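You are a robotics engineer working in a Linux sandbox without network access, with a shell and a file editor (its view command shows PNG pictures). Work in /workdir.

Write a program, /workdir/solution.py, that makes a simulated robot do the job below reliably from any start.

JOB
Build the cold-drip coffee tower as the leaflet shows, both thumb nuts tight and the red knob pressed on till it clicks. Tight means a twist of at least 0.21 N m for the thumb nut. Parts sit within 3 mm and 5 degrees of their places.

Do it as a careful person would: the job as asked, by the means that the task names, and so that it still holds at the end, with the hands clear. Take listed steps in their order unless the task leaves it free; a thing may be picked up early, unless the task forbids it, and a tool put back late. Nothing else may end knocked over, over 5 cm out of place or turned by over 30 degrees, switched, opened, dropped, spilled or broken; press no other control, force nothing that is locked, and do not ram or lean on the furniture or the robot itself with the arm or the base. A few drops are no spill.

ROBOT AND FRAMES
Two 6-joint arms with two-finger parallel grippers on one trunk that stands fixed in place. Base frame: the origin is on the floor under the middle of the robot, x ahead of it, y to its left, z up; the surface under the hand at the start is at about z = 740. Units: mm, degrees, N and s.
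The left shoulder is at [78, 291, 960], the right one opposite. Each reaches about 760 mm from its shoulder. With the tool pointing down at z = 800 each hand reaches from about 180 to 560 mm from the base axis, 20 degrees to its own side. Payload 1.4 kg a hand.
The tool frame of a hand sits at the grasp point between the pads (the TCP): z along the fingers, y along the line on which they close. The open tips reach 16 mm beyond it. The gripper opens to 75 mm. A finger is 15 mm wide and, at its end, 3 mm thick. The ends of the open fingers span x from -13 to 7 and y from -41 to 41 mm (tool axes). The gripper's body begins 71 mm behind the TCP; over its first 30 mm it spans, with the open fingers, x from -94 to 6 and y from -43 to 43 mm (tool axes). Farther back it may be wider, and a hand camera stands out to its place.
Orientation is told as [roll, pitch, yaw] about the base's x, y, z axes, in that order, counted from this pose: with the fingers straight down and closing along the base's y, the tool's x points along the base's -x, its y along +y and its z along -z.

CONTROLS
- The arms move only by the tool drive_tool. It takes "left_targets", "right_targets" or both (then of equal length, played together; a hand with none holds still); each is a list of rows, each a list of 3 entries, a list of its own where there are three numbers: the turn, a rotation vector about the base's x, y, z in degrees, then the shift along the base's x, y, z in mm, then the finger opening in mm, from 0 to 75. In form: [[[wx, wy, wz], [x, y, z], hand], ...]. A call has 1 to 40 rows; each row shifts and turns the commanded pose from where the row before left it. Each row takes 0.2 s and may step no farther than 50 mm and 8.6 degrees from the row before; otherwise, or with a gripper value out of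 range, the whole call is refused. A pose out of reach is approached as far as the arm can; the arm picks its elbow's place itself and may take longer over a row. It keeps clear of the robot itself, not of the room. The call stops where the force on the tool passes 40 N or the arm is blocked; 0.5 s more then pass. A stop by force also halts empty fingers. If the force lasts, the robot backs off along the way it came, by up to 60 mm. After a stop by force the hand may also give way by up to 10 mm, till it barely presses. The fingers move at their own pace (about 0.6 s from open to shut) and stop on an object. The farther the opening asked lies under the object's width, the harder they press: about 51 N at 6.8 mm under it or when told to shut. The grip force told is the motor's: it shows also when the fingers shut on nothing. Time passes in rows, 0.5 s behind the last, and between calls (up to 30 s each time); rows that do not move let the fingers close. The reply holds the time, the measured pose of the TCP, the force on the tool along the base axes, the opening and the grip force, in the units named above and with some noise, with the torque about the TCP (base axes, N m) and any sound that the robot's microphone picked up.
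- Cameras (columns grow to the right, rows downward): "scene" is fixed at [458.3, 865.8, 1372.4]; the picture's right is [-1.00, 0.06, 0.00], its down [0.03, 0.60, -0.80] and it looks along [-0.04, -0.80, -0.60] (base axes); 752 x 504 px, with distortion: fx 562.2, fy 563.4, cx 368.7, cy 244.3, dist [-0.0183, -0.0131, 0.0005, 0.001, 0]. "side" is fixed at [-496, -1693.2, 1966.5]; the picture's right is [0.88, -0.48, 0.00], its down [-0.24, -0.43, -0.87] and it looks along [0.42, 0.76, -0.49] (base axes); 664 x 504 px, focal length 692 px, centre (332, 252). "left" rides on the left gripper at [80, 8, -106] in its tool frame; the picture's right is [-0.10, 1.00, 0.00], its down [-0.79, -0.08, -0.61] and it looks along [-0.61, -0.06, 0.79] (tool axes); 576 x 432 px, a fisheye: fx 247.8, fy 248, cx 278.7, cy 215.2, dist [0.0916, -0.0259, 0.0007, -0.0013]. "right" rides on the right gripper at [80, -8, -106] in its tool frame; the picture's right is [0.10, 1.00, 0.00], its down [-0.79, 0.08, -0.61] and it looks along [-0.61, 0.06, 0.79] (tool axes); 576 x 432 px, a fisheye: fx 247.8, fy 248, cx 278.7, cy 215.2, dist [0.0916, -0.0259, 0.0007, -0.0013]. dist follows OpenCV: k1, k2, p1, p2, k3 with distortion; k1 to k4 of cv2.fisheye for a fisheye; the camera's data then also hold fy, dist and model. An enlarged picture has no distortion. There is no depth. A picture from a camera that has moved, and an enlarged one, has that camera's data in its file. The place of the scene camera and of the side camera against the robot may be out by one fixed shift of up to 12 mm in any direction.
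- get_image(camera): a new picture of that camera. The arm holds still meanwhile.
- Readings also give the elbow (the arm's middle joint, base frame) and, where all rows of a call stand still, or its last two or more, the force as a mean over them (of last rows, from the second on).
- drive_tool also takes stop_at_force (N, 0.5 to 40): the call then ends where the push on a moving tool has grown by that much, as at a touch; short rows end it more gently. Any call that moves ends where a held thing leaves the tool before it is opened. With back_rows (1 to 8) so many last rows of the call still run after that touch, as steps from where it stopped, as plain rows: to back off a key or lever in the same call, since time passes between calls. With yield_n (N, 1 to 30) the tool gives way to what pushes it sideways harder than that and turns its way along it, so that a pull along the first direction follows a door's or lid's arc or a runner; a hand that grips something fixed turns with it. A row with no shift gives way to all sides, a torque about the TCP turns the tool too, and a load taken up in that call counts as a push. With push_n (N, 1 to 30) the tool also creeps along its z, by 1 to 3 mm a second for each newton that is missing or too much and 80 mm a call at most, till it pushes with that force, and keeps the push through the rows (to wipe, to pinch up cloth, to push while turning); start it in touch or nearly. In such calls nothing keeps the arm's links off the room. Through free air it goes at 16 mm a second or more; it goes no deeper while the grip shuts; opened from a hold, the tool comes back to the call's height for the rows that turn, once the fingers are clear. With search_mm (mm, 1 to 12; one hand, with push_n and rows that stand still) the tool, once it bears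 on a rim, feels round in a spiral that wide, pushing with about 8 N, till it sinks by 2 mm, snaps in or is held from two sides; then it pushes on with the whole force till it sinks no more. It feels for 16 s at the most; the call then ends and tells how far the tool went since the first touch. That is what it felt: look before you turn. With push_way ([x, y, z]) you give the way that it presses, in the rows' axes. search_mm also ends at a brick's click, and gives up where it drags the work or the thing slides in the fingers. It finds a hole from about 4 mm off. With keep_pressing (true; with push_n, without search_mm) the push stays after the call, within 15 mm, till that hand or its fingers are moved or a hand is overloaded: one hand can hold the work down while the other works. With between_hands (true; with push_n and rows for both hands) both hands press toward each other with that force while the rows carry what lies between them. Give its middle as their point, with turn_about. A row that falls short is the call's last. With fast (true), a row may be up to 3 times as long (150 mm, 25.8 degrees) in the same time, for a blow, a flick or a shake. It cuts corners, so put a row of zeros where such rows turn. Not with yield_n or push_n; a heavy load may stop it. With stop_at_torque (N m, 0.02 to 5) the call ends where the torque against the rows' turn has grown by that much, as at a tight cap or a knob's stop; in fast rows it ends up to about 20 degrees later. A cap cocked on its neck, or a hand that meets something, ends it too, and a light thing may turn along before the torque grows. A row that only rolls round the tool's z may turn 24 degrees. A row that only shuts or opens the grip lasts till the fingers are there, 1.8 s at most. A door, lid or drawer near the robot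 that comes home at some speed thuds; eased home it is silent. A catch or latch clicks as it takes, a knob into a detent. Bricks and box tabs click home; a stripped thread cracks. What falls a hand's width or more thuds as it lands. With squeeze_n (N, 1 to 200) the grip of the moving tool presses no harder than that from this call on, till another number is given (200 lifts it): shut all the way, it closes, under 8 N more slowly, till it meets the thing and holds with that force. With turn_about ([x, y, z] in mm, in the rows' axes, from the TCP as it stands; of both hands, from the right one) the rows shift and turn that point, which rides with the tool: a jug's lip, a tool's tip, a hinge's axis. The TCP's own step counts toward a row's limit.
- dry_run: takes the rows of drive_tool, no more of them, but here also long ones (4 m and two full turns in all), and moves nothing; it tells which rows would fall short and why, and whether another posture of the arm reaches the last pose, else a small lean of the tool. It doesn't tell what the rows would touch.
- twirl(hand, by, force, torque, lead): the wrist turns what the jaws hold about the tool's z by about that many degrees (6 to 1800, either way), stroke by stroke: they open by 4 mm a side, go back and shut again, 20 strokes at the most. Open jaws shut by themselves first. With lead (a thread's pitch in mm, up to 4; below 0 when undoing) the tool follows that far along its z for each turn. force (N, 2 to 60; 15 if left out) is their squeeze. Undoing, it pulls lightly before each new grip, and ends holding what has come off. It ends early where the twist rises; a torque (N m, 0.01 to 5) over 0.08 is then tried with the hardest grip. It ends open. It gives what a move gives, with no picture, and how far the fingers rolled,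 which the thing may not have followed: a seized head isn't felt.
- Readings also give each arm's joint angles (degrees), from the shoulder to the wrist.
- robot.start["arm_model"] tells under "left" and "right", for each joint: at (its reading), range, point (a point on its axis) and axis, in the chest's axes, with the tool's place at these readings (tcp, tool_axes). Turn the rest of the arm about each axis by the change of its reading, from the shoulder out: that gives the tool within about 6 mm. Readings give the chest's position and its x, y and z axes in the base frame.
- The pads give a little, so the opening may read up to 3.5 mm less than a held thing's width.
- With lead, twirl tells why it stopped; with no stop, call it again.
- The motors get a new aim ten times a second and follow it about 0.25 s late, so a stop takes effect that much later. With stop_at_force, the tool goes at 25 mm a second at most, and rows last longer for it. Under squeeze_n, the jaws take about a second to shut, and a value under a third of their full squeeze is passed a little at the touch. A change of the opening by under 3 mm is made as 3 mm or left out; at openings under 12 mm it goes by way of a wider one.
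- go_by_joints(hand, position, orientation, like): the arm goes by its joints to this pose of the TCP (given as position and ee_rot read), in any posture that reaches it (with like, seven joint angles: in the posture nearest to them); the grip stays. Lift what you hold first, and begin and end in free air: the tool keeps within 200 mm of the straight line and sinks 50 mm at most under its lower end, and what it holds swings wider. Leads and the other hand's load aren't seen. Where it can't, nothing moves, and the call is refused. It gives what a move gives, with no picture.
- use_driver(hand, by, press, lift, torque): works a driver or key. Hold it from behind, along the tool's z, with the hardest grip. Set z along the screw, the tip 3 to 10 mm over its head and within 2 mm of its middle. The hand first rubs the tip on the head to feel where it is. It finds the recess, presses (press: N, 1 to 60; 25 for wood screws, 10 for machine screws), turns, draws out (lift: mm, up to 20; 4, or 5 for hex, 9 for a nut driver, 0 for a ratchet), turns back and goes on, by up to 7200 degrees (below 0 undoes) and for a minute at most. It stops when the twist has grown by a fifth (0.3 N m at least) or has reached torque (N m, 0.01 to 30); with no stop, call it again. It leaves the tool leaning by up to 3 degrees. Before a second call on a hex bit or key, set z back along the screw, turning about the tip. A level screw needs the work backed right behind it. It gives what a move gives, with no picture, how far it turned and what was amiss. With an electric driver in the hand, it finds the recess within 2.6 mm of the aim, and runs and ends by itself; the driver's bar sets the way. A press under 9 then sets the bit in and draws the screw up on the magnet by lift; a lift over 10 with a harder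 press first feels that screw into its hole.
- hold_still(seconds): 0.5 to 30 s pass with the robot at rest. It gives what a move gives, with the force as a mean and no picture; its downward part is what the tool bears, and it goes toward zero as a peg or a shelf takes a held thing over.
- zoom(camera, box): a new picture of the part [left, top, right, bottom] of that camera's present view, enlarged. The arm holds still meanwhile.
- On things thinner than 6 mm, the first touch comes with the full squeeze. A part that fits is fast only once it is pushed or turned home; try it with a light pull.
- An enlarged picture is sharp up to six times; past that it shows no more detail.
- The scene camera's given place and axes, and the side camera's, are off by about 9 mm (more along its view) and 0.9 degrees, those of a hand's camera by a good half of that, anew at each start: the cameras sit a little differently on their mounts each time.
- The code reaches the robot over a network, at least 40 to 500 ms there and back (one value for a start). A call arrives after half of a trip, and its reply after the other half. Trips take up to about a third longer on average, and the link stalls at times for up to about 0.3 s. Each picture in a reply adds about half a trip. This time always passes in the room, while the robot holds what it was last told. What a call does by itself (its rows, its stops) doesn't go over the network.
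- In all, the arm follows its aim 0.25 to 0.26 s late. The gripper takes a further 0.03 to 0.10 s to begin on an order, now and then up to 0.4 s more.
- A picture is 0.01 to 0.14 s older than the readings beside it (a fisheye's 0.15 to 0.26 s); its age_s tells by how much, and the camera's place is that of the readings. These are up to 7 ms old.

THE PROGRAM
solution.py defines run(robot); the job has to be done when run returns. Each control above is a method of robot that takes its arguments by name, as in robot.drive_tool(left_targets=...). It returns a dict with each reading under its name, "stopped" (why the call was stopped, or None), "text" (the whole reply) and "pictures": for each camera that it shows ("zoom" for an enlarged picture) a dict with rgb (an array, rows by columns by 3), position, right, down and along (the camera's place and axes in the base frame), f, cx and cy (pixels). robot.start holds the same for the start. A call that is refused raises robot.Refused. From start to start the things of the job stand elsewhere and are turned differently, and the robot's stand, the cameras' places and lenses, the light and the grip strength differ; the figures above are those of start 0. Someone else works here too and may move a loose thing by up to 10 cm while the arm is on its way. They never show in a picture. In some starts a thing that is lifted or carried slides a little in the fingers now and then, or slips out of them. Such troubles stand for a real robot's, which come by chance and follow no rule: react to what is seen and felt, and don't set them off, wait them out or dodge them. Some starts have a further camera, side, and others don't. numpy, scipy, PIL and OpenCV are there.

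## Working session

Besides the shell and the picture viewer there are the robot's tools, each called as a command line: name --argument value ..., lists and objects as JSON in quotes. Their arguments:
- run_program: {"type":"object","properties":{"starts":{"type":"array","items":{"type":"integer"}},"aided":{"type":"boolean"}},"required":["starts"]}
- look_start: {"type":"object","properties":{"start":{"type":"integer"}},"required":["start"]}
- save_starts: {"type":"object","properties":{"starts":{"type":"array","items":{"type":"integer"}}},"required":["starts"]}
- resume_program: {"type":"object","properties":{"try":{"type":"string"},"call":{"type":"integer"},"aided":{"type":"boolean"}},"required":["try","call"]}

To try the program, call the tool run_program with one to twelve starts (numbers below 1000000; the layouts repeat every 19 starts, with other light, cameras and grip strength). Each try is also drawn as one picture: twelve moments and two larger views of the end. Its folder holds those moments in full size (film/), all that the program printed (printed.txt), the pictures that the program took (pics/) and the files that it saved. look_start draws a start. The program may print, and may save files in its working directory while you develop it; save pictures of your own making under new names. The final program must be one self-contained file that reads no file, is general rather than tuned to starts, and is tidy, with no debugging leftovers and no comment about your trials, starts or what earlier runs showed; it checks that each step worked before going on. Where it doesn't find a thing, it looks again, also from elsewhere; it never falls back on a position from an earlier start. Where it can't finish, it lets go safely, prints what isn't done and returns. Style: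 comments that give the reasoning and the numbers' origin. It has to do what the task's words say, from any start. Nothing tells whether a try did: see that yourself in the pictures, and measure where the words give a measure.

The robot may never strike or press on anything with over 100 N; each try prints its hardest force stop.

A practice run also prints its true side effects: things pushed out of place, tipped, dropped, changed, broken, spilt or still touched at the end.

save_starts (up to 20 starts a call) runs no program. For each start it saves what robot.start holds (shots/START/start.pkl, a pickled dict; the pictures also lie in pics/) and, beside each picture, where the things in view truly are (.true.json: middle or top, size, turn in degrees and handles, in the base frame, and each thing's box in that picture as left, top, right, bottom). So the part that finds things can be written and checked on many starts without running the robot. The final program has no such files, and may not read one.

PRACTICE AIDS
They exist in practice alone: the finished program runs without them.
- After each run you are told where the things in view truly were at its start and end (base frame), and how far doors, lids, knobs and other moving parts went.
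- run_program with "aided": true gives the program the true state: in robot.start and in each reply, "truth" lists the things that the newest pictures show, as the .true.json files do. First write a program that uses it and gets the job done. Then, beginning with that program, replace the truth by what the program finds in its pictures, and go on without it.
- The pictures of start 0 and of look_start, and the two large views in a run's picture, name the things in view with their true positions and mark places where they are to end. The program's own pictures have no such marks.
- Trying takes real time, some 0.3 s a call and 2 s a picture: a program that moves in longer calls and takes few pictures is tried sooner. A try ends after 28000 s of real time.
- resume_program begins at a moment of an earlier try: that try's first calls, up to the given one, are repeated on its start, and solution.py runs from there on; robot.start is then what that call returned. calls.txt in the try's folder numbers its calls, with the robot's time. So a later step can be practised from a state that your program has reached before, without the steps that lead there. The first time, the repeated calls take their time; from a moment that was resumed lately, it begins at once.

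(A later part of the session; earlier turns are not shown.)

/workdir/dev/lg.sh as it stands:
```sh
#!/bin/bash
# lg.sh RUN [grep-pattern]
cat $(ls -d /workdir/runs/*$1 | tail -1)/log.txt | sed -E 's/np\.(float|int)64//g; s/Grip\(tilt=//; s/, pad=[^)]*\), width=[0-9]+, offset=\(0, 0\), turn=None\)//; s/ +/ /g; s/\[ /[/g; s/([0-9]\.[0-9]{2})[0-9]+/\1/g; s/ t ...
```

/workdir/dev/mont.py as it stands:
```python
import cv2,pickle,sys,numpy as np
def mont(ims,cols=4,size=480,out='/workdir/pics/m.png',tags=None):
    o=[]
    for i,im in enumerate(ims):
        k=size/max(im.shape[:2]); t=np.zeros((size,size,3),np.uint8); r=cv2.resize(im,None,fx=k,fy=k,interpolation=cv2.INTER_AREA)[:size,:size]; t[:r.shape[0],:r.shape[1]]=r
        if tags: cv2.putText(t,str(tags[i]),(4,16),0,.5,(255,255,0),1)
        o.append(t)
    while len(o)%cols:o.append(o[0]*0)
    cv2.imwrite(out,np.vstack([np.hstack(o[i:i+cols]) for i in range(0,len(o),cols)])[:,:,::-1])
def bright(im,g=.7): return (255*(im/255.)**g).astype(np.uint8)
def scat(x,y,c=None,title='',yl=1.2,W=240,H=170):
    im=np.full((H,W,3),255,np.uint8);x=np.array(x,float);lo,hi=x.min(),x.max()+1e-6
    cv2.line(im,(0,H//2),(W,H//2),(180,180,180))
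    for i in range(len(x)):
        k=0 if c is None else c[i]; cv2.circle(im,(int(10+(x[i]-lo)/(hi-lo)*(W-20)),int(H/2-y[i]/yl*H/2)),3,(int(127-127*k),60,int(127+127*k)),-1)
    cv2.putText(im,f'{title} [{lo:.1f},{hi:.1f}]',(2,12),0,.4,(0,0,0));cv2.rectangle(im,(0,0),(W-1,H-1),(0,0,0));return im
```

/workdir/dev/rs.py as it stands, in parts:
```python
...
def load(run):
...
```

```bash
cd /workdir && W=170 dev/lg.sh 039_start30 | awk -F'[][ ]' '$2>=1140 && $2<=1264' | grep -v '^\[[0-9]* r[0-9]*\] \(  \|fit\|measure\)' | head -90
```

```text
[1140 r2598] take miss [1.92 0.74 0.24]
[1141 r2598] take miss [-2.72 -0.18 -1.43]
[1143 r2600] closed 54.7 [-1.91 -0.45 0.15 0.25 -1.09 -0.42]
[1148 r2616] v 337 L base ok q0.75 s2.3 n955 d[-1.8 -0.6 0.7] [-0.4 -0.1 -0.5]
[1148 r2616] v 337 L base ok q0.75 s1.0 n955 d[-1.8 -1.1 0.6] [-0.5 -0.1 -0.6]
[1148 r2616] v 337 L base ok q0.75 s0.1 n966 d[0. -0.1 0. ] [-0. -0. 0.]
[1148 r2616] v 337 L valve ok q0.75 s0.6 n76 d[0.1 0.2 0.2] [-0. 0. 0.]
[1148 r2616] v 337 L lid ok q0.77 s1.4 n160 d[-1.1 -1.8 -1.4] [-0.6 0.1 -0.1]
[1149 r2617] v 338 R base ok q0.66 s1.8 n520 d[-0.6 -2.4 -0.2] [-0.2 0.2 0.2]
[1149 r2617] v 338 R base ok q0.70 s1.6 n520 d[-1.5 -1.9 -0.1] [-0. 0.4 -0.2]
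[1149 r2617] v 338 R base ok q0.72 s0.9 n539 d[-0.6 0.9 0.2] [0.1 0.1 -0.4]
[1149 r2617] v 338 R base ok q0.71 s1.4 n520 d[-2.4 -0.5 0.2] [0.2 0.5 -0.7]
[1149 r2617] v 338 R base ok q0.72 s0.2 n545 d[-0.2 0.4 0.1] [0.1 0. -0.1]
[1149 r2618] v 338 R base ok q0.71 s0.9 n520 d[-2.3 -0.6 0.1] [0.2 0.5 -0.6]
[1149 r2618] v 338 R base ok q0.72 s0.2 n545 d[-0.3 0.5 0.2] [0.1 0. -0.2]
[1149 r2618] v 338 R valve ok q0.65 s0.9 n113 d[-0.2 0. 0. ] [0.1 -0.2 -0. ]
[1149 r2618] v 338 R lid ok q0.93 s1.1 n428 d[0.1 0.1 1.4] [-0. -0.2 -0. ]
[1149 r2618] inspect [-1.31 -1.43 17.7 ] lean 1.0 yaw -63.6
[1152 r2621] v 339 L base ok q0.73 s0.6 n1006 d[-0.1 -0.3 -0. ] [-0. -0. 0.]
[1152 r2621] v 339 L base ok q0.74 s0.2 n1006 d[-0.1 -0.7 -0.1] [-0.1 -0. -0. ]
[1152 r2621] v 339 L base ok q0.73 s0.0 n1007 d[-0. -0.1 -0. ] [-0. 0. -0.]
[1152 r2621] v 339 L base ok q0.74 s0.2 n1006 d[-0.1 -0.7 -0.1] [-0.1 -0. 0. ]
[1152 r2621] v 339 L base ok q0.73 s0.0 n1006 d[0. 0. 0.] [-0. -0. 0.]
[1152 r2621] v 339 L base ok q0.74 s0.2 n1006 d[-0.1 -0.7 -0.1] [-0.1 -0. 0. ]
[1152 r2621] v 339 L base ok q0.74 s0.0 n1007 d[0. 0. 0.] [-0. -0. -0.]
[1152 r2621] v 339 L valve ok q0.77 s0.4 n70 d[0.1 0.1 0. ] [0. 0. 0.]
[1152 r2621] v 339 L lid ok q0.81 s1.5 n168 d[0.5 -0. -1.4] [-0.3 0.5 0. ]
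[1153 r2623] v 340 R base ok q0.82 s0.9 n420 d[-0.5 0.2 -0. ] [0. 0.1 -0.1]
[1153 r2623] v 340 R valve ok q0.81 s0.6 n70 d[-0. 0.1 0. ] [0. -0. -0.]
[1153 r2623] v 340 R lid ok q0.92 s2.0 n422 d[-0.2 -0.1 0.4] [0.1 -0.3 -0. ]
[1153 r2623] inspect [0.2 -0.1 2.48] lean 0.3 yaw -64.8
[1154 r2625] down [0.52 0.64 -5.3 ] [-0.25 -0.07 0.24]
[1155 r2626] v 341 L base ok q0.73 s0.3 n998 d[-0. -0.2 0. ] [-0. -0. 0.]
[1155 r2626] v 341 L base ok q0.73 s0.3 n998 d[0.1 -0.5 0. ] [-0.1 -0. 0. ]
[1155 r2626] v 341 L base ok q0.73 s0.0 n999 d[0.1 -0. 0. ] [-0. -0. 0.]
[1155 r2626] v 341 L base ok q0.73 s0.2 n998 d[0.1 -0.6 0.1] [-0.1 -0. 0. ]
[1155 r2626] v 341 L base ok q0.73 s0.1 n1000 d[0.1 0.2 0. ] [0. -0. 0.]
[1155 r2627] v 341 L base ok q0.73 s0.1 n998 d[0.2 -0.4 0.1] [-0.1 -0. 0. ]
[1155 r2627] v 341 L base ok q0.72 s0.0 n998 d[-0. 0.1 0. ] [0. 0. 0.]
[1155 r2627] v 341 L valve ok q0.79 s0.7 n59 d[0.1 -0. 0. ] [-0. -0. 0.]
[1155 r2627] v 341 L lid ok q0.82 s0.5 n157 d[-0.1 -0.1 -0.1] [-0.1 0.1 0. ]
[1156 r2628] v 342 R base ok q0.80 s1.6 n381 d[-0.7 0.4 -0.6] [0.1 0.1 -0.1]
[1156 r2628] v 342 R valve ok q0.81 s1.1 n53 d[-0.1 -0. 0. ] [-0. 0. -0.]
[1156 r2628] v 342 R lid ok q0.92 s2.3 n423 d[-0.1 -0. 0.5] [0.1 -0.3 -0. ]
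[1156 r2628] inspect [1.04 0.82 -5.94] lean 1.5 yaw -64.7
[1157 r2631] lowering [1.14 -1.61 281.64] [-0.72 0.93 -1. ] [1.22 1.26 0.83]
[1159 r2635] v 343 L base ok q0.70 s1.0 n1185 d[1.1 -1.1 -0.2] [0. -0. 0.]
[1159 r2635] v 343 L base ok q0.71 s0.6 n1185 d[1.2 -0.8 -0.2] [0.1 -0. 0.1]
[1159 r2635] v 343 L base ok q0.71 s0.1 n1177 d[-0. 0.1 -0. ] [0. 0. -0.]
[1159 r2635] v 343 L base ok q0.71 s0.3 n1185 d[1.1 -0.8 -0.2] [0.1 -0. 0. ]
[1159 r2635] v 343 L base ok q0.71 s0.1 n1178 d[0.1 0.2 0. ] [0. -0. 0.]
[1159 r2635] v 343 L base ok q0.71 s0.2 n1185 d[1. -0.9 -0.3] [0.1 -0. 0. ]
[1159 r2635] v 343 L base ok q0.71 s0.1 n1177 d[0.1 0.1 0. ] [0. -0. 0.]
[1159 r2635] v 343 L reservoir ok q0.96 s0.5 n169 d[0. -0. 0.] [-0. 0. -0.]
[1159 r2635] v 343 L lid ok q0.75 s0.8 n227 d[0.1 0. -1.6] [-0.1 0.3 0. ]
[1160 r2637] v 344 R base ok q0.65 s1.1 n644 d[0.5 -0.6 0.6] [-0.1 -0. 0.1]
[1160 r2637] v 344 R base ok q0.71 s0.9 n644 d[-0.5 -2.2 1. ] [-0.5 0.1 0.5]
[1160 r2637] v 344 R base ok q0.73 s0.5 n651 d[-0.1 -0.8 0.1] [-0.2 0. 0.3]
[1160 r2637] v 344 R base ok q0.74 s0.9 n644 d[-0.5 -3. 1. ] [-0.7 0.1 0.6]
[1160 r2637] v 344 R base ok q0.74 s0.2 n655 d[-0. -0.3 0.1] [-0.1 -0. 0.3]
[1160 r2637] v 344 R base ok q0.73 s0.7 n644 d[-0.4 -3.1 1. ] [-0.7 0.1 0.9]
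[1160 r2637] v 344 R base ok q0.72 s0.1 n656 d[0. -0.2 -0. ] [-0. -0. 0.3]
[1160 r2637] v 344 R reservoir ok q0.91 s0.5 n226 d[0. 0. -0.] [0.1 -0. -0. ]
[1160 r2637] v 344 R lid ok q0.91 s1.7 n403 d[0.3 0.1 1.2] [0.1 -0.3 -0. ]
[1160 r2637] inspect [0.01 0.22 3.48] lean 1.0 yaw -65.2
[1161 r2640] down [-0.4 -0.17 -5.16] [0.08 -0.24 0.71]
[1162 r2641] v 345 L base ok q0.70 s0.5 n1136 d[-0.3 0. 0. ] [0. -0. -0.1]
[1162 r2641] v 345 L base ok q0.70 s0.4 n1136 d[-0.2 0.2 -0. ] [0.1 -0. -0. ]
[1162 r2642] v 345 L base ok q0.71 s0.2 n1135 d[-0. 0.1 -0. ] [0. -0. 0.]
[1162 r2642] v 345 L base ok q0.70 s0.3 n1136 d[-0.2 0.2 -0.1] [0.1 -0. -0. ]
[1162 r2642] v 345 L base ok q0.71 s0.1 n1134 d[-0. 0.1 -0. ] [0. -0. 0.]
[1162 r2642] v 345 L base ok q0.71 s0.3 n1136 d[-0.3 0.3 -0.1] [0.1 -0. -0. ]
[1162 r2642] v 345 L base ok q0.70 s0.1 n1133 d[0.2 0.2 0.1] [0. -0. 0.]
[1162 r2642] v 345 L reservoir ok q0.95 s0.4 n128 d[0. -0. 0.] [-0. 0. -0.]
[1162 r2642] v 345 L lid ok q0.75 s1.0 n182 d[-0.4 -0.1 0.1] [-0.1 -0.1 0. ]
[1162 r2642] v 345 L lid ok q0.75 s0.9 n182 d[-0.4 -0.1 0.1] [-0.1 -0.1 0. ]
[1162 r2642] v 345 L lid ok q0.75 s0.7 n183 d[-0. 0. 0.] [-0.1 -0. 0. ]
[1162 r2642] v 345 L lid ok q0.75 s0.9 n182 d[-0.4 -0.1 0.1] [-0.1 -0.1 0. ]
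[1162 r2642] v 345 L lid ok q0.75 s0.7 n183 d[-0. 0. 0.] [-0.1 -0. 0. ]
[1163 r2645] v 346 R base ok q0.76 s1.9 n618 d[-1. 0.1 -0.5] [0. 0.1 0.3]
[1163 r2645] v 346 R reservoir ok q0.99 s0.4 n182 d[0. -0. -0.] [0. -0. 0.]
[1163 r2645] v 346 R lid ok q0.93 s2.1 n337 d[-0.1 -0. 0.4] [0. -0. -0.]
[1163 r2645] inspect [-0.37 -0.21 -5.44] lean 1.8 yaw -65.5
[1164 r2648] lowering [2.07 -0.71 270.4 ] [0.92 0.61 -0.69] [0.41 0.82 1.88]
[1165 r2652] seated [1.68 1.53 1.11] [-1.9, -1.9, 0.0]
[1166 r2655] seated [1.55 1.68 0.2 ] [-1.8, -2.3, 6.0]
[1169 r2658] v 347 L base ok q0.64 s0.4 n1192 d[-0. -0.1 0.1] [0. 0. 0.]
[1169 r2658] v 347 L base ok q0.66 s0.8 n1192 d[0.5 1.2 0.4] [0.2 0. 0.1]
[1169 r2659] v 347 L base ok q0.65 s0.2 n1191 d[0.2 0.4 0. ] [0.1 -0. 0. ]
[1169 r2659] v 347 L base ok q0.65 s0.8 n1192 d[0.5 1.2 0.4] [0.2 0. 0.1]
```

```bash
cd /workdir && W=190 dev/lg.sh 039_start30 | awk -F'[][ ]' '$2>=1172 && $2<=1264' | grep -v ' v [0-9]* [LR] \(base\|valve\)' | head -90; sed -n '1200,1216p;1244,1254p' runs/039_start30/calls.txt | cut -c1-220
```

```text
[1173 r2666] v 349 R knob ok q0.95 s0.4 n205 d[0.5 0.2 0.4] [0.1 -0.1 -0.4]
[1175 r2668] v 350 R knob ok q0.98 s0.4 n189 d[-0.3 -0.4 -0.2] [0. 0. 0.3]
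[1176 r2668] take miss [0.84 0.07 -8.01]
[1177 r2669] take miss [1.25 0.82 -0.01]
[1178 r2669] take miss [-0.24 -0.26 0.99]
[1179 r2671] closed 22.6 [-0.13 -0.19 -1.03 -0.25 -1.24 -0.01]
[1182 r2679] v 351 L knob ok q0.83 s0.4 n23 d[-0.4 -0.6 -0.1] [-0.2 0.4 -0.1]
[1183 r2681] v 352 R knob ok q0.97 s1.2 n117 d[-1.3 -0.2 -0.2] [0. -0.1 -0. ]
[1183 r2681] inspect [4.13 -2.17 21.63] lean 0.6 yaw -65.8
[1186 r2685] v 353 L knob ok q0.72 s1.5 n40 d[1.2 0.3 -1.5] [-0.1 0.3 -0. ]
[1186 r2685] v 353 L knob ok q0.71 s0.4 n40 d[1.1 0.3 -1.5] [-0.2 0.5 0. ]
[1186 r2685] v 353 L knob ok q0.73 s0.2 n41 d[-0. -0. -0.] [-0.1 0.2 0. ]
[1186 r2685] v 353 L knob ok q0.65 s3.0 n40 d[-14.2 -3.9 -30.7] [-0.7 2.1 -0. ]
[1187 r2687] v 354 R knob ok q0.82 s3.3 n117 d[-0.2 -0. -0.7] [0.2 -0.3 0. ]
[1187 r2687] inspect [-1.21 2.45 1.33] lean 0.3 yaw -65.3
[1188 r2688] centre [-0.52 1.41 -0.06]
[1189 r2688] centre [0. -0.04 -0.02]
[1190 r2692] down [-0.72 -0.84 -3.96] [-0.4 -0.32 -0.01]
[1191 r2693] v 355 L knob ok q0.70 s1.3 n39 d[0. -0.1 0.9] [-0.2 0.5 -0. ]
[1191 r2693] v 355 L knob ok q0.73 s0.3 n39 d[-0. -0. 1.] [-0.2 0.7 0. ]
[1191 r2693] v 355 L knob ok q0.75 s0.1 n32 d[0. -0. -0.] [0. -0.2 -0. ]
[1191 r2693] v 355 L knob ok q0.57 s2.5 n39 d[-13.9 -3.8 -23.6] [-0.1 0.3 -0. ]
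[1192 r2695] v 356 R knob ok q0.93 s1.9 n118 d[-0.4 -0.1 -0.5] [0.1 -0.2 0. ]
[1192 r2695] inspect [0.01 0.17 -4.24] lean 1.5 yaw -65.3
[1193 r2697] lowering [2.11 -2.75 292.73] [0.6 0.3 -0.38] [0.48 1.68 2.02]
[1194 r2701] press [0.06 0.88 4.67] 292.21
[1195 r2704] press [-1.68 -1.2 3.07] 291.79
[1196 r2707] press [-1.85 -1.81 5.73] 291.30
[1197 r2710] press [-0.74 -0.56 11.96] 290.58
[1198 r2713] press [-1.77 -1.66 12.17] 290.28
[1199 r2716] press [-1.95 -1.46 14.57] 289.88
[1200 r2720] SOUND heard snap
[1200 r2720] press [-2.4 -2.12 15.38] 288.88
[1204 r2729] v 357 L knob ok q0.63 s2.0 n108 d[0.6 -1. -0.1] [4.5 -3.4 -0. ]
[1205 r2731] v 358 R knob ok q0.57 s1.2 n203 d[0.9 1.1 0. ] [-0.2 0.1 -0. ]
[1205 r2731] check True [1.56 0.09 0.02 4.25 -3.35 -0.01] [0.15 0.16 0.19 0.38 0.39 1. ]
[1205 r2731] TROUBLE fitting the knob does not sit in its place
[1210 r2734] v 359 R knob ok q0.57 s0.5 n205 d[-0. -0.2 0.3] [-0.1 -0.1 -0.1]
[1210 r2734] v 359 R knob ok q0.58 s0.6 n205 d[-0. -0.2 0.3] [-0.3 -0.2 -2.1]
[1210 r2734] v 359 R knob ok q0.60 s0.5 n205 d[-0.1 0.1 0.2] [-0.2 -0.2 -1.7]
[1212 r2736] v 360 R knob ok q0.52 s1.6 n188 d[1.3 -0.6 1.6] [-0.4 -0.3 -0. ]
[1212 r2736] v 360 R knob ok q0.54 s1.5 n188 d[1.4 -0.7 1.5] [-0.5 -0.5 -2.4]
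[1212 r2736] v 360 R knob ok q0.57 s1.2 n188 d[-1. 1.1 0.9] [-0.5 -0.5 -3.9]
[1214 r2737] TROUBLE fitting the fingers did not get round the knob
[1216 r2740] v 361 L knob ok q0.62 s2.0 n108 d[0.7 -1. 0. ] [4.4 -3.4 -0. ]
[1217 r2742] v 362 R knob ok q0.55 s1.2 n205 d[0.9 1. -0.2] [-0.1 0. -0. ]
[1217 r2742] check True [1.59 0.15 0.03 4.25 -3.41 -0.03] [0.15 0.16 0.19 0.39 0.39 1. ]
[1221 r2745] v 363 R knob ok q0.59 s0.6 n205 d[0.6 1.3 -0.1] [-0.1 0. -0. ]
[1221 r2745] v 363 R knob ok q0.59 s0.4 n205 d[0.6 1.3 -0. ] [-0.1 -0. -0.6]
[1221 r2745] v 363 R knob ok q0.61 s0.5 n204 d[-0.1 0.1 0.1] [-0.2 -0.2 -1.7]
[1223 r2748] v 364 R knob ok q0.53 s1.5 n188 d[1.2 -0.3 1.4] [-0.4 -0.3 -0.1]
[1223 r2748] v 364 R knob ok q0.56 s1.8 n188 d[1.3 -0.3 1.4] [-0.7 -0.7 -5.2]
[1223 r2748] v 364 R knob ok q0.64 s1.2 n188 d[-0.8 0.7 0.8] [-0.5 -0.5 -4. ]
[1225 r2751] take miss [0.55 0.01 -7.96]
[1226 r2752] take miss [0.94 1. -2.45]
[1227 r2753] take miss [0.01 0.53 0.78]
[1228 r2756] closed 23.0 [-0.61 0.42 -0.59 -0.44 -1.15 -0.07]
[1229 r2761] lowering [0.61 -0.9 291.78] [-0.99 1.64 0.37] [-1.06 -0.93 -1.04]
[1230 r2765] lowering [-0.54 -0.6 291.64] [-1.67 2.19 -0.96] [-0.17 0.9 0.76]
[1231 r2768] lowering [-1.5 -0.1 291.81] [-2.4 2.88 -1.54] [0.11 1.47 -0.06]
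[1232 r2772] press [-1.47 -0.54 -0.76] 291.28
[1233 r2775] press [0.01 0.81 5.45] 290.80
[1234 r2779] press [-1.89 -1.86 3.78] 290.41
[1235 r2782] press [-0.69 -0.47 10.69] 289.80
[1236 r2785] press [-1.62 -1.82 10.92] 289.17
[1237 r2789] press [-2.15 -2.15 13.2 ] 288.80
[1238 r2792] press [-1.93 -1.92 14.14] 288.41
[1239 r2796] press [-1.99 -2.01 18.48] 288.08
[1240 r2801] press [-2.99 -2.59 20.49] 287.32
[1241 r2804] press [-2.82 -2.75 21.6 ] 286.86
[1242 r2808] press [-2.3 -2.54 21.26] 285.75
[1243 r2811] press [-2.21 -1.97 21.77] 284.20
[1244 r2814] press [-2.54 -2.78 22.02] 283.07
[1245 r2817] press [-3.27 -3.27 24.05] 281.53
[1246 r2820] press [-3.76 -3.58 26.21] 281.08
[1247 r2823] press [-2.86 -2.54 28.78] 280.52
[1248 r2826] press [-3.72 -3.21 30.86] 280.04
[1249 r2829] press [-3.91 -2.93 33.81] 279.46
[1250 r2835] TROUBLE fitting the knob does not click
[1251 r2840] TROUBLE knob the knob does not click truth [] base [([303.0, -15.0, 852.0], 95.0, 0)]
[1251 r2840] CP knob
[1252 r2853] SOUND heard thud
[1253 r2854] v 365 R knob ok q0.49 s1.4 n164 d[0.9 -0.8 2.8] [2.6 2.3 -0.4]
[1253 r2854] v 365 R knob ok q0.52 s1.2 n164 d[0.7 -0.7 2.9] [3.2 2.7 -0.4]
[1253 r2854] v 365 R knob ok q0.51 s0.2 n158 d[-0.3 0.3 0.1] [0.7 0.7 -0.1]
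[1253 r2854] v 365 R knob ok q0.34 s2.9 n164 d[-11.5 16.2 15.5] [28.2 23.6 -3.8]
[1253 r2854] v 365 R knob ok q0.58 s1.8 n164 d[11.2 -13.4 0.9] [8.7 7.2 -1.2]
[1260 r2862] STOPPED drive_tool stopped in row 3 (right hand): the force on the tool changed by as much as was asked; the commanded pose now lies on the row's line, as far along as the tool 
[1260 r2862] set down at [426.34 -116.1 750.01] 1.26
[1263 r2864] v 366 R knob ok q0.30 s2.5 n197 d[3.1 -9.9 1.9] [-0.5 -0.3 -0. ]
1200 2057.4 s drive_tool
1201 2059.0 s drive_tool
1202 2060.4 s drive_tool
1203 2061.8 s drive_tool
1204 2061.9 s zoom
1205 2062.8 s zoom
1206 2064.8 s drive_tool
1207 2066.2 s drive_tool
1208 2067.3 s drive_tool
1209 2068.5 s drive_tool
1210 2068.5 s zoom
1211 2070.9 s drive_tool
1212 2070.9 s zoom
1213 2072.3 s drive_tool
1214 2073.7 s drive_tool
1215 2074.8 s drive_tool
1216 2075.0 s zoom
1244 2112.3 s drive_tool
1245 2113.7 s drive_tool
1246 2115.1 s drive_tool
1247 2116.4 s drive_tool
1248 2117.8 s drive_tool
1249 2119.2 s drive_tool
1250 2121.7 s drive_tool
1251 2123.8 s drive_tool
1252 2130.5 s drive_tool
1253 2130.5 s zoom
1254 2132.0 s drive_tool
```

```bash
cd /workdir && W=200 dev/lg.sh 039_start39 | awk -F'[][ ]' '$2>=370 && $2<=470' | grep -v ' v [0-9]* [LR] ' | cut -c1-190 | head -70
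```

```text
[373 r620] inspect [-0.3 -0.07 5.07] lean 0.5 yaw -0.2
[374 r622] centre [0.68 -0.6 0.88]
[375 r623] centre [0.44 0.18 -0.57]
[376 r624] centre [0.44 0.18 -0.57]
[377 r626] centre [0.43 0.05 -0.48]
[378 r627] down [0.73 0.94 -0.79] [-0.19 1.48 10.18]
[380 r630] inspect [0.01 0.25 0.43] lean 0.3 yaw 0.0
[383 r635] inspect [-0.58 0.35 2.92] lean 0.6 yaw -0.1
[387 r641] inspect [0.14 -0.54 5.77] lean 0.3 yaw -0.1
[388 r643] centre [1.19 0.85 -0.13]
[389 r645] centre [1.03 0.38 -0.57]
[390 r646] centre [1.22 0.18 0.13]
[391 r647] centre [0.92 0.1 0.1 ]
[392 r648] centre [0.92 0.1 0. ]
[393 r650] down [-0.3 -0.31 -1.05] [1.08 2.86 11.7 ]
[395 r654] inspect [-0.22 0.09 0.63] lean 0.6 yaw -0.1
[398 r660] inspect [-0.39 -0.14 1.34] lean 0.7 yaw -0.1
[402 r666] inspect [-0.3 -0.13 6.04] lean 0.4 yaw -0.1
[403 r668] centre [-0.28 0.73 1.75]
[404 r669] centre [-0.25 0.6 -0.46]
[405 r670] centre [-0.27 0.66 -0.37]
[406 r672] centre [-0.38 0.46 -0.27]
[407 r673] centre [-0.58 0.37 -0.38]
[408 r675] down [0.59 0.22 -1.1 ] [0.52 4.35 12.43]
[410 r678] inspect [-0.15 -0.2 0.57] lean 1.0 yaw -0.0
[413 r684] inspect [-0.63 -0.3 1.48] lean 1.0 yaw -0.1
[417 r690] inspect [-0.39 -0.14 4.77] lean 0.4 yaw -0.1
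[418 r692] centre [0.7 -0.81 1.22]
[419 r694] centre [0.5 -1.07 0.83]
[420 r695] centre [0.68 -0.69 0.94]
[421 r697] centre [0.59 -0.86 -0.67]
[422 r698] centre [0.67 -0.67 -0.56]
[423 r700] down [0.04 0.3 -1.12] [0.98 2.79 6.56]
[425 r703] inspect [-0.05 -0.1 0.98] lean 0.5 yaw -0.1
[428 r709] inspect [-0.5 -0.04 2.54] lean 0.7 yaw -0.1
[432 r715] inspect [-0.1 -0.16 6.38] lean 0.5 yaw -0.0
[433 r717] centre [1.61 1.34 1.28]
[434 r718] centre [1.22 1.19 0.28]
[435 r720] centre [0.67 1. -0.4 ]
[436 r721] centre [0.36 0.95 0.01]
[437 r723] centre [-0.1 0.89 -0.4 ]
[438 r726] down [0.39 -0.19 -0.76] [2.45 3.93 13.51]
[440 r728] inspect [-0.02 0.03 0.58] lean 0.8 yaw -0.2
[443 r734] inspect [-0.43 -0.19 0.83] lean 0.8 yaw -0.1
[447 r739] inspect [-0.7 -0.19 5.25] lean 0.2 yaw -0.1
[448 r741] centre [-0.24 0.03 0.81]
[449 r743] STOPPED drive_tool stopped in row 5 (left hand): the force on the tool changed by as much as was asked; the commanded pose now lies on the row's line, as far along as the tool got
[449 r743] down [1.72 1.38 0.77] [1.6 -1.4 5.6]
[451 r746] inspect [-0.04 0. 0.57] lean 0.9 yaw -0.1
[454 r751] inspect [-0.12 -0.06 6.92] lean 1.2 yaw -0.1
[458 r758] inspect [0.24 -0.38 5.5 ] lean 0.1 yaw -0.2
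[459 r759] centre [2.04 0.42 0.48]
[460 r761] centre [1.76 0.12 0.34]
[461 r762] centre [1.84 -0.34 0.51]
[462 r763] centre [1.44 -0.62 0.01]
[463 r765] centre [1.34 -0.62 0. ]
[464 r767] down [-0.01 1.14 -3.54] [1.75 2.25 7.1 ]
[466 r770] inspect [-0.57 -0.29 -2.91] lean 4.1 yaw -0.4
[469 r776] inspect [-1.23 -0.13 -0.87] lean 4.6 yaw -0.5
[469 r776] TROUBLE fitting the shelf does not go in
[470 r778] TROUBLE shelf 1 the shelf does not go in truth [([307.0, 6.0, 990.0], -86.0, 5), ([359.0, 214.0, 746.0], -94.0, 0)] base [([315.0, 6.0, 852.0], 95.0, 0)]
[470 r778] CP shelf 1
```

```bash
cd /workdir && cat dev/q11.py; sed -n 1,200p dev/hooks.py
```

```text
import sys,pickle,glob,numpy as np
sys.path.insert(0,'dev')
from lib import *
np.set_printoptions(precision=1,suppress=True,linewidth=200)
TN={'long':'long','short':'short','shelf':'shelf','carafe':'carafe','cup':'cup','mesh':'mesh','disc':'disc','collar':'collar','reservoir':'water res','valve':'valve','lid':'lid','nut':'nut'}
res={}
for d in sys.argv[1:]:
    for f in sorted(glob.glob(f'runs/{d}/v/*.pkl')):
        p=pickle.load(open(f,'rb'))
        if 'base' not in p['bodies']: continue
        B=p['bodies']['base']; tb=[x for x in p['truth'] if 'base' in x['name']]
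        if not tb: continue
        for n,st in STEPS.items():
            k=n.split()[0]
            if n in p['bodies'] and k in TN:
                T=p['bodies'][n]; r=carry(inverse(B),T[:3,3]); g=st.gates[0][1] if k!='carafe' else 22
                if np.hypot(r[0]-st.x,r[1])<5 and g-4<r[2]<g+8 and r[2]>st.foot+2:
                    m=carry(T,(0,0,SHAPES[k].height/2)); t=[x for x in p['truth'] if TN[k] in x['name']]
                    if not t: continue
                    t=min(t,key=lambda x:np.linalg.norm(m-x['centre']))
                    e=(m-carry(B,(0,0,112)))-(np.array(t['centre'])-tb[0]['centre'])
                    if np.linalg.norm(e)<8: res.setdefault((d,n),[]).append(np.r_[e,wrapped(yaw_of(T)-yaw_of(B)-t['yaw']+tb[0]['yaw'],180) if k=='shelf' else 0])
for n in STEPS:
    print(f'{n:10s}',' '.join(f"{d[-2:]}:{np.mean(res[d,n],0)[:3+('shelf' in n)]}{len(res[d,n])}".replace('  ',' ').replace('[ ','[') for d in sys.argv[1:] if (d,n) in res))
"""dev-only instrumentation"""
import lib, pickle, os, time, json, builtins
from lib import *
np.set_printoptions(precision=2,suppress=True,linewidth=200)
G=dict(n=0,calls=0,t=0,truth=None,views=[],save=True,t0=time.time(),raw=False)
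class Wrap:
    def __init__(s,robot): s._r=robot; s.start=robot.start; s.Refused=robot.Refused; G['truth']=robot.start.get('truth')
    def __getattr__(s,k):
        f=getattr(s._r,k)
        def g(**kw):
            r=f(**kw); G['calls']+=1; G['t']=r.get('t',G['t']); G['last']=r
            if r.get('truth'): G['truth']=r['truth']
            if r.get('stopped'): log('STOPPED',k,r['stopped'])
            for key in r:
                if 'sound' in key or 'hear' in key:
                    if r[key]: log('SOUND',key,r[key])
            if 'short' in r.get('text','') and k=='drive_tool': log('SHORT',r['text'][-300:])
            return r
        return g
def log(*a):
    with open("log.txt","a") as f: builtins.print(f"[{G['calls']} t{G['t']:.0f} r{time.time()-G['t0']:.0f}]",*a,file=f)
lib.log=log; lib.G=G
_vi=View.__init__
def vi(s,camera,picture,reads):
    _vi(s,camera,picture,reads); flush(); s.picture=picture; G['n']+=1; s.n=G['n']; s.marks=[]; s.notes=[]; G['view']=s; s.call=G['calls']
View.__init__=vi
def flush():
    v=G.pop('view',None)
    if v is None or not G['save']: return
    os.makedirs('v',exist_ok=True)
    im=(255*(v.picture['rgb']/255.)**.7).astype(np.uint8)
    for px,col in v.marks:
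        for u,c in zip(px,col):
            if np.abs(u).max()<3000: cv2.circle(im,(int(u[0]*8),int(u[1]*8)),6,c,-1,cv2.LINE_AA,3)
    if v.camera.parent: im=im[::-1,::-1].copy()
    for i,t in enumerate([f'{v.n} c{v.call} {v.camera.parent.side}']+v.notes): cv2.putText(im,t,(4,16+16*i),0,.5,(255,255,0),1,cv2.LINE_AA)
    cv2.imwrite(f'v/{v.n:03d}.jpg',im[:,:,::-1],[1,88])
    if G['raw'] and hasattr(v,'snap'): pickle.dump(dict(picture=v.picture,**v.snap),open(f'v/{v.n:03d}.pkl','wb'))
def snap(v,cell):
    v.snap=dict(camera=v.camera.parent.side,pose=v.camera.pose(),mount=v.camera.relative(),rest=v.camera.rest,truth=G['truth'],
            bodies={n:b.pose() for n,b in cell.bodies.items() if not b.lost},arms={a.side:(a.pose(),a.read,a.width) for a in cell.arms},tag=G.get('tag'))
_fit=View.fit
def fit(s,T,cov,points,ways,*a,**k):
    f=_fit(s,T,cov,points,ways,*a,**k)
    tw=np.linalg.solve(f[0]+np.linalg.inv(cov+1e-6*np.eye(6)),f[1])
    px,n,sl=s.draw(nudged(T,tw),points,ways); off,sure=s.nearest_edges(px,n,1.)
    s.marks.append((px,[(0,255,0) if w>.5 else (255,0,255) for w in sure])); G['tw']=tw; G['np']=len(points); G['rms']=np.sqrt((sure*off**2).sum()/(sure.sum()+1e-6)); G['fit']=f
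    return f
View.fit=fit
_m=Cell.measure
def measure(s,view,body,*a,**k):
    G['cell']=s; G['fit']=None
    r=_m(s,view,body,*a,**k)
    f=G['fit']
    if view and G['raw']: snap(view,s)
    if f is not None:
        t=f"{getattr(body,'name','fingers')} {'ok' if r else 'BAD'} q{f[2]:.2f} s{f[3]:.1f} n{G['np']} d{G['tw'][:3].round(1)} {G['tw'][3:].round(1)}"
        view.notes.append(t)
        if G.get('verbose',1): log('  v',view.n,view.camera.parent.side[0].upper(),t)
    return r
Cell.measure=measure
NAMES={'dripper base':'base','long spacer':'long','short spacer':'short','walnut shelf':'shelf','coffee carafe':'carafe','filter cup':'cup','mesh filter':'mesh','shower disc':'disc','seat collar':'collar','water reservoir':'reservoir','valve rod':'valve','reservoir lid':'lid','thumb nut':'nut','red knob':'knob'}
def truth_bodies(truth):
    out={}
    for t in truth:
        k=NAMES.get(t['name'])
        if k is None: continue
        n=k if k not in('long','short','shelf','nut') else f"{k} {1+sum(x.split()[0]==k for x in out)}"
        out[n]=t
    return out
def put_truth(cell,only=None,sig=1.0):
    for n,t in truth_bodies(G['truth']).items():
        if only and n not in only: continue
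        b=cell.bodies[n]; c=t['centre']; z=TABLE+(10 if b.kind in('long','short','valve') else 0)
        b.put(None,upright(c[0],c[1],t['yaw'],z),[sig,sig,.2,.1,.1,sig])
def truth_errors(cell,truth):
    """per body: distance to nearest truth of its kind after a best rigid alignment"""
    P=[];Q=[];N=[]
    for b in cell.things():
        c=[t for t in truth if NAMES.get(t['name'])==b.kind]
        if c:
            p=b.middle(); t=min(c,key=lambda t:np.linalg.norm(p-t['centre'])); P.append(p[:2]);Q.append(t['centre'][:2]);N.append(b.name)
    P,Q=np.array(P),np.array(Q,float); k=np.linalg.norm(P-Q,axis=1)<35
    a,b=P[k]-P[k].mean(0),Q[k]-Q[k].mean(0); th=np.degrees(np.arctan2((a[:,0]*b[:,1]-a[:,1]*b[:,0]).sum(),(a*b).sum()))
    E=np.linalg.norm((P-P[k].mean(0))@rot((0,0,th))[:2,:2].T+Q[k].mean(0)-Q,axis=1)
    return f'shift{(Q[k]-P[k]).mean(0).round(1)} turn{th:.1f} '+' '.join(f'{n}:{e:.1f}' for n,e in zip(N,E))
def tinfo(kind):
    return [(t['centre'],t['yaw'],t['tilt']) for t in (G['truth'] or []) if NAMES.get(t['name'])==kind]
def checkpoint(cell,tag,extra=None):
    if tag in('seek','examine'):
        if not G['save']: return
        extra=(*extra,G['truth'])
    flush(); os.makedirs('cp',exist_ok=True); r=cell.robot; cell.robot=None
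    try: pickle.dump((cell,tag,extra,G['calls'],G['n']),open(f"cp/{G['calls']:04d}.{tag if tag in('seek','examine') else 'pkl'}",'wb'))
    finally: cell.robot=r
    if tag not in('seek','examine'): log('CP',tag)
lib.checkpoint=checkpoint
def resume(robot,path):
    cell,tag,extra,G['calls'],G['n']=pickle.load(open(path,'rb')); cell.robot=robot; G['cell']=cell
    for b in cell.bodies.values(): b.shape=SHAPES[b.kind]
    return cell,tag,extra
def dev_steps(cell,names,tries=1):
    import traceback
    for name in names:
        for i in range(tries):
            checkpoint(cell,name)
            try:
                if name=='base':
                    if not at_site(cell): move_base(cell)
                else: mount(cell,name)
                log('DONE',name,cell.bodies[name].middle(),'truth',tinfo(name.split()[0]),'base',tinfo('base')); break
            except Trouble as e:
                log('TROUBLE',name,e)
                if i==tries-1 or any(a.held for a in cell.arms): checkpoint(cell,'trouble'); return

def dev_run(robot,raw=False,cpfile=None,steps=None):
    """the real run(), with truth in the log"""
    robot=Wrap(robot); G['verbose']=0; G['raw']=raw
    _log=log
    def lg(*a):
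        if a and a[0] in('DONE','SLIP','TROUBLE','found'):
            k=str(a[1]).split()[0]; a=a+('truth',tinfo(k),'base',tinfo('base'))
            G['verbose']=1
        _log(*a)
        if a and a[0]=='DONE' and G.get('truth') and G.get('cell'):
            c=G['cell']; off=[]
            for b in c.things():
                t=[x for x in G['truth'] if NAMES.get(x['name'])==b.kind]
                if t and b.kind!='nut':
                    d=min(np.linalg.norm(b.middle()-x['centre']) for x in t)
                    if d>25: off.append((b.name,round(d)))
            tl=[(x['name'],x['tilt']) for x in G['truth'] if x['tilt']>3]
            if off or tl: _log('STALE',off,tl)
    lib.log=lg
    try:
        if cpfile:
            cell,tag,_=resume(robot,cpfile); G['verbose']=1; names=list(STEPS)
            for n in (steps or names[names.index(tag):]): carry_out(cell,n); lg('DONE',n)
        else: lib.run(robot)
    finally:
        flush(); import resource; u=resource.getrusage(0); _log('USAGE cpu',round(u.ru_utime+u.ru_stime),'MB',u.ru_maxrss//1024)

_survey=lib.survey
def survey(cell):
    """dev: at most three surveys at once, for the memory's sake"""
    import fcntl,gc,ctypes,select
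    while True:
        for i in range(3):
            f=open(f'/tmp/survey{i}.lock','w')
            try: fcntl.flock(f,fcntl.LOCK_EX|fcntl.LOCK_NB); break
            except OSError: f.close(); f=None
        if f: break
        select.select([],[],[],2)
    try: _survey(cell)
    finally:
        flush(); gc.collect(); ctypes.CDLL('libc.so.6').malloc_trim(0); f.close()
lib.survey=survey
```

```bash
cd /workdir && W=200 dev/lg.sh 039_start39 | awk -F'[][ ]' '$2>=355 && $2<=396' | cut -c1-150 | head -60; cat dev/sv.py
```

```text
[357 r596] v 125 R base ok q0.77 s0.3 n449 d[0.2 0. 0.1] [-0. -0. 0.]
[357 r596] v 125 R shelf 1 ok q0.90 s1.1 n292 d[-0.2 -0.6 0.9] [-0.1 0.1 0. ]
[358 r597] v 126 L base ok q0.96 s1.3 n189 d[0.4 0.2 0. ] [-0. -0. 0.1]
[358 r597] v 126 L shelf 1 ok q0.88 s1.4 n231 d[-0.4 0. -0.1] [0. -0.1 -0. ]
[358 r597] inspect [-0.38 -0.15 5.83] lean 0.2 yaw -0.2
[359 r599] centre [0.08 0.77 2.07]
[360 r600] centre [0.33 0.7 0.02]
[361 r602] centre [0.23 0.84 -0.26]
[362 r603] centre [0.29 0.59 -0.43]
[363 r604] centre [0.28 0.63 -0.32]
[364 r606] STOPPED drive_tool stopped in row 5 (left hand): the force on the tool changed by as much as was asked; the commanded pose now lies on the 
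[364 r606] down [0.71 0.62 0.45] [-0.4 0.6 1.5]
[365 r608] v 127 R base ok q0.77 s0.8 n443 d[-0.1 0.5 -0.3] [0.1 -0. -0.1]
[365 r608] v 127 R shelf 1 ok q0.92 s1.5 n280 d[-0.4 -0.1 -0.3] [0.1 1.4 0. ]
[366 r609] v 128 L base ok q0.97 s0.9 n171 d[0.3 -0.4 -0.1] [-0. -0. 0.1]
[366 r609] v 128 L shelf 1 ok q0.88 s0.8 n219 d[-0.2 0. -0.1] [-0. -0.1 -0. ]
[366 r609] inspect [-0.34 -0.36 0.66] lean 0.7 yaw -0.0
[368 r613] v 129 R base ok q0.78 s0.5 n457 d[0.1 -0. 0. ] [0. -0. -0.]
[368 r613] v 129 R shelf 1 ok q0.92 s1.2 n291 d[-0. 0. -0.9] [0.1 -0.1 -0. ]
[369 r614] v 130 L base ok q0.96 s1.2 n189 d[0.1 -0.2 0.2] [-0.1 0. 0.1]
[369 r614] v 130 L shelf 1 ok q0.86 s1.6 n232 d[-0.2 -0. 0.4] [0. 0. -0.]
[369 r614] inspect [-0.07 -0.45 7.64] lean 1.1 yaw -0.1
[372 r618] v 131 R base ok q0.77 s0.4 n448 d[0.1 0.1 0. ] [0. -0. -0.]
[372 r618] v 131 R shelf 1 ok q0.90 s0.8 n292 d[0.1 -0.2 0.5] [-0. 0.1 0. ]
[373 r620] v 132 L base ok q0.97 s0.8 n178 d[0.3 0.3 -0.1] [0. -0. 0.]
[373 r620] v 132 L shelf 1 ok q0.89 s1.0 n229 d[-0.2 0. -0.2] [0. -0.1 -0. ]
[373 r620] inspect [-0.3 -0.07 5.07] lean 0.5 yaw -0.2
[374 r622] centre [0.68 -0.6 0.88]
[375 r623] centre [0.44 0.18 -0.57]
[376 r624] centre [0.44 0.18 -0.57]
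[377 r626] centre [0.43 0.05 -0.48]
[378 r627] down [0.73 0.94 -0.79] [-0.19 1.48 10.18]
[379 r629] v 133 R base ok q0.78 s0.3 n449 d[0.1 0. 0.1] [0. -0. -0.1]
[379 r629] v 133 R shelf 1 ok q0.88 s1.3 n279 d[-0.2 -0.2 0.9] [-0.1 0.8 0. ]
[380 r630] v 134 L base ok q0.99 s1.0 n163 d[0.5 -0.1 -0.3] [0. -0. 0.1]
[380 r630] v 134 L shelf 1 ok q0.87 s1.3 n222 d[-0.1 0. -0.5] [0. -0. -0.]
[380 r630] inspect [0.01 0.25 0.43] lean 0.3 yaw 0.0
[382 r634] v 135 R base ok q0.77 s0.4 n447 d[0.1 0.1 0. ] [0. -0. 0.]
[382 r634] v 135 R shelf 1 ok q0.91 s2.1 n290 d[0.3 0.1 -1.6] [0.1 -0.1 0. ]
[383 r635] v 136 L base ok q0.98 s2.1 n164 d[-1.1 -0.1 0.4] [-0.1 0.1 -0. ]
[383 r635] v 136 L shelf 1 ok q0.85 s2.5 n224 d[-0.3 -0. 0.7] [0. 0. -0.]
[383 r635] inspect [-0.58 0.35 2.92] lean 0.6 yaw -0.1
[386 r640] v 137 R base ok q0.78 s0.4 n450 d[0.1 0. 0. ] [0. -0. -0.]
[386 r640] v 137 R shelf 1 ok q0.91 s0.7 n291 d[-0.2 -0.1 0.6] [-0. 0.1 -0. ]
[387 r641] v 138 L base ok q0.97 s0.7 n176 d[0.4 0.1 -0.1] [0. -0. 0.]
[387 r641] v 138 L shelf 1 ok q0.89 s0.4 n230 d[-0. 0. -0.1] [0. -0. -0.]
[387 r641] inspect [0.14 -0.54 5.77] lean 0.3 yaw -0.1
[388 r643] centre [1.19 0.85 -0.13]
[389 r645] centre [1.03 0.38 -0.57]
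[390 r646] centre [1.22 0.18 0.13]
[391 r647] centre [0.92 0.1 0.1 ]
[392 r648] centre [0.92 0.1 0. ]
[393 r650] down [-0.3 -0.31 -1.05] [1.08 2.86 11.7 ]
[394 r651] v 139 R base ok q0.76 s0.2 n446 d[0. 0.1 0.1] [0. -0. -0.1]
[394 r651] v 139 R shelf 1 ok q0.89 s2.4 n283 d[0.3 -0.4 1.4] [-0.1 1.5 0.1]
[395 r654] v 140 L base ok q0.99 s2.0 n151 d[0.1 1.6 -0.2] [0.2 -0. 0. ]
[395 r654] v 140 L shelf 1 ok q0.82 s2.0 n221 d[-0.5 0. -0.4] [0. -0.1 -0. ]
[395 r654] inspect [-0.22 0.09 0.63] lean 0.6 yaw -0.1
#!/usr/bin/env python3
"""sv.py RUN n1 n2 ... | a-b : montage of overlay views"""
import sys,glob; sys.path.insert(0,'/workdir/dev')
from mont import *
run=glob.glob(f'/workdir/runs/*{sys.argv[1]}')[-1]; ns=[]
for a in sys.argv[2:]:
    ns+=list(range(int(a.split('-')[0]),int(a.split('-')[1])+1)) if '-' in a else [int(a)]
ims=[cv2.imread(f'{run}/v/{n:03d}.jpg') for n in ns]; ims=[i[:,:,::-1] for i in ims if i is not None]
cols=min(len(ims),3 if len(ims)<=6 else 4); mont(ims,cols=cols,size=576 if cols<=3 else 440)
```

```bash
cd /workdir && python3 - <<'E'
import pickle,numpy as np,cv2
ims=[]
for n in (133,134):
    p=pickle.load(open(f'runs/039_start39/v/{n:03d}.pkl','rb'))
    im=(255*(p['picture']['rgb']/255.)**.7).astype(np.uint8)[::-1,::-1]
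    o=cv2.imread(f'runs/039_start39/v/{n:03d}.jpg')[:,:,::-1]
    ims.append(np.vstack([cv2.resize(im,None,fx=1.5,fy=1.5,interpolation=cv2.INTER_CUBIC),cv2.resize(o,None,fx=1.5,fy=1.5,interpolation=cv2.INTER_CUBIC)]))
    print(im.shape,[t for t in p['truth'] if 'shelf' in t['name'] or 'base' in t['name']])
cv2.imwrite('pics/m.png',np.hstack(ims)[:,:,::-1])
E
```

```text
(576, 576, 3) [{'name': 'dripper base', 'centre': [316.0, 6.0, 852.0], 'size': [170.0, 100.0, 223.0], 'yaw': 95.0, 'tilt': 0, 'foot_top_z': [740.0, 963.0]}, {'name': 'walnut shelf', 'centre': [315.0, 6.0, 958.0], 'size': [160.0, 56.0, 12.0], 'yaw': -85.0, 'tilt': 0, 'foot_top_z': [952.0, 964.0]}, {'name': 'walnut shelf', 'centre': [359.0, 214.0, 746.0], 'size': [160.0, 56.0, 12.0], 'yaw': -94.0, 'tilt': 0, 'foot_top_z': [740.0, 752.0]}]
(576, 576, 3) [{'name': 'dripper base', 'centre': [316.0, 6.0, 852.0], 'size': [170.0, 100.0, 223.0], 'yaw': 95.0, 'tilt': 0, 'foot_top_z': [740.0, 963.0]}, {'name': 'walnut shelf', 'centre': [315.0, 6.0, 958.0], 'size': [160.0, 56.0, 12.0], 'yaw': -85.0, 'tilt': 0, 'foot_top_z': [952.0, 964.0]}, {'name': 'walnut shelf', 'centre': [359.0, 214.0, 746.0], 'size': [160.0, 56.0, 12.0], 'yaw': -94.0, 'tilt': 0, 'foot_top_z': [740.0, 752.0]}]
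```

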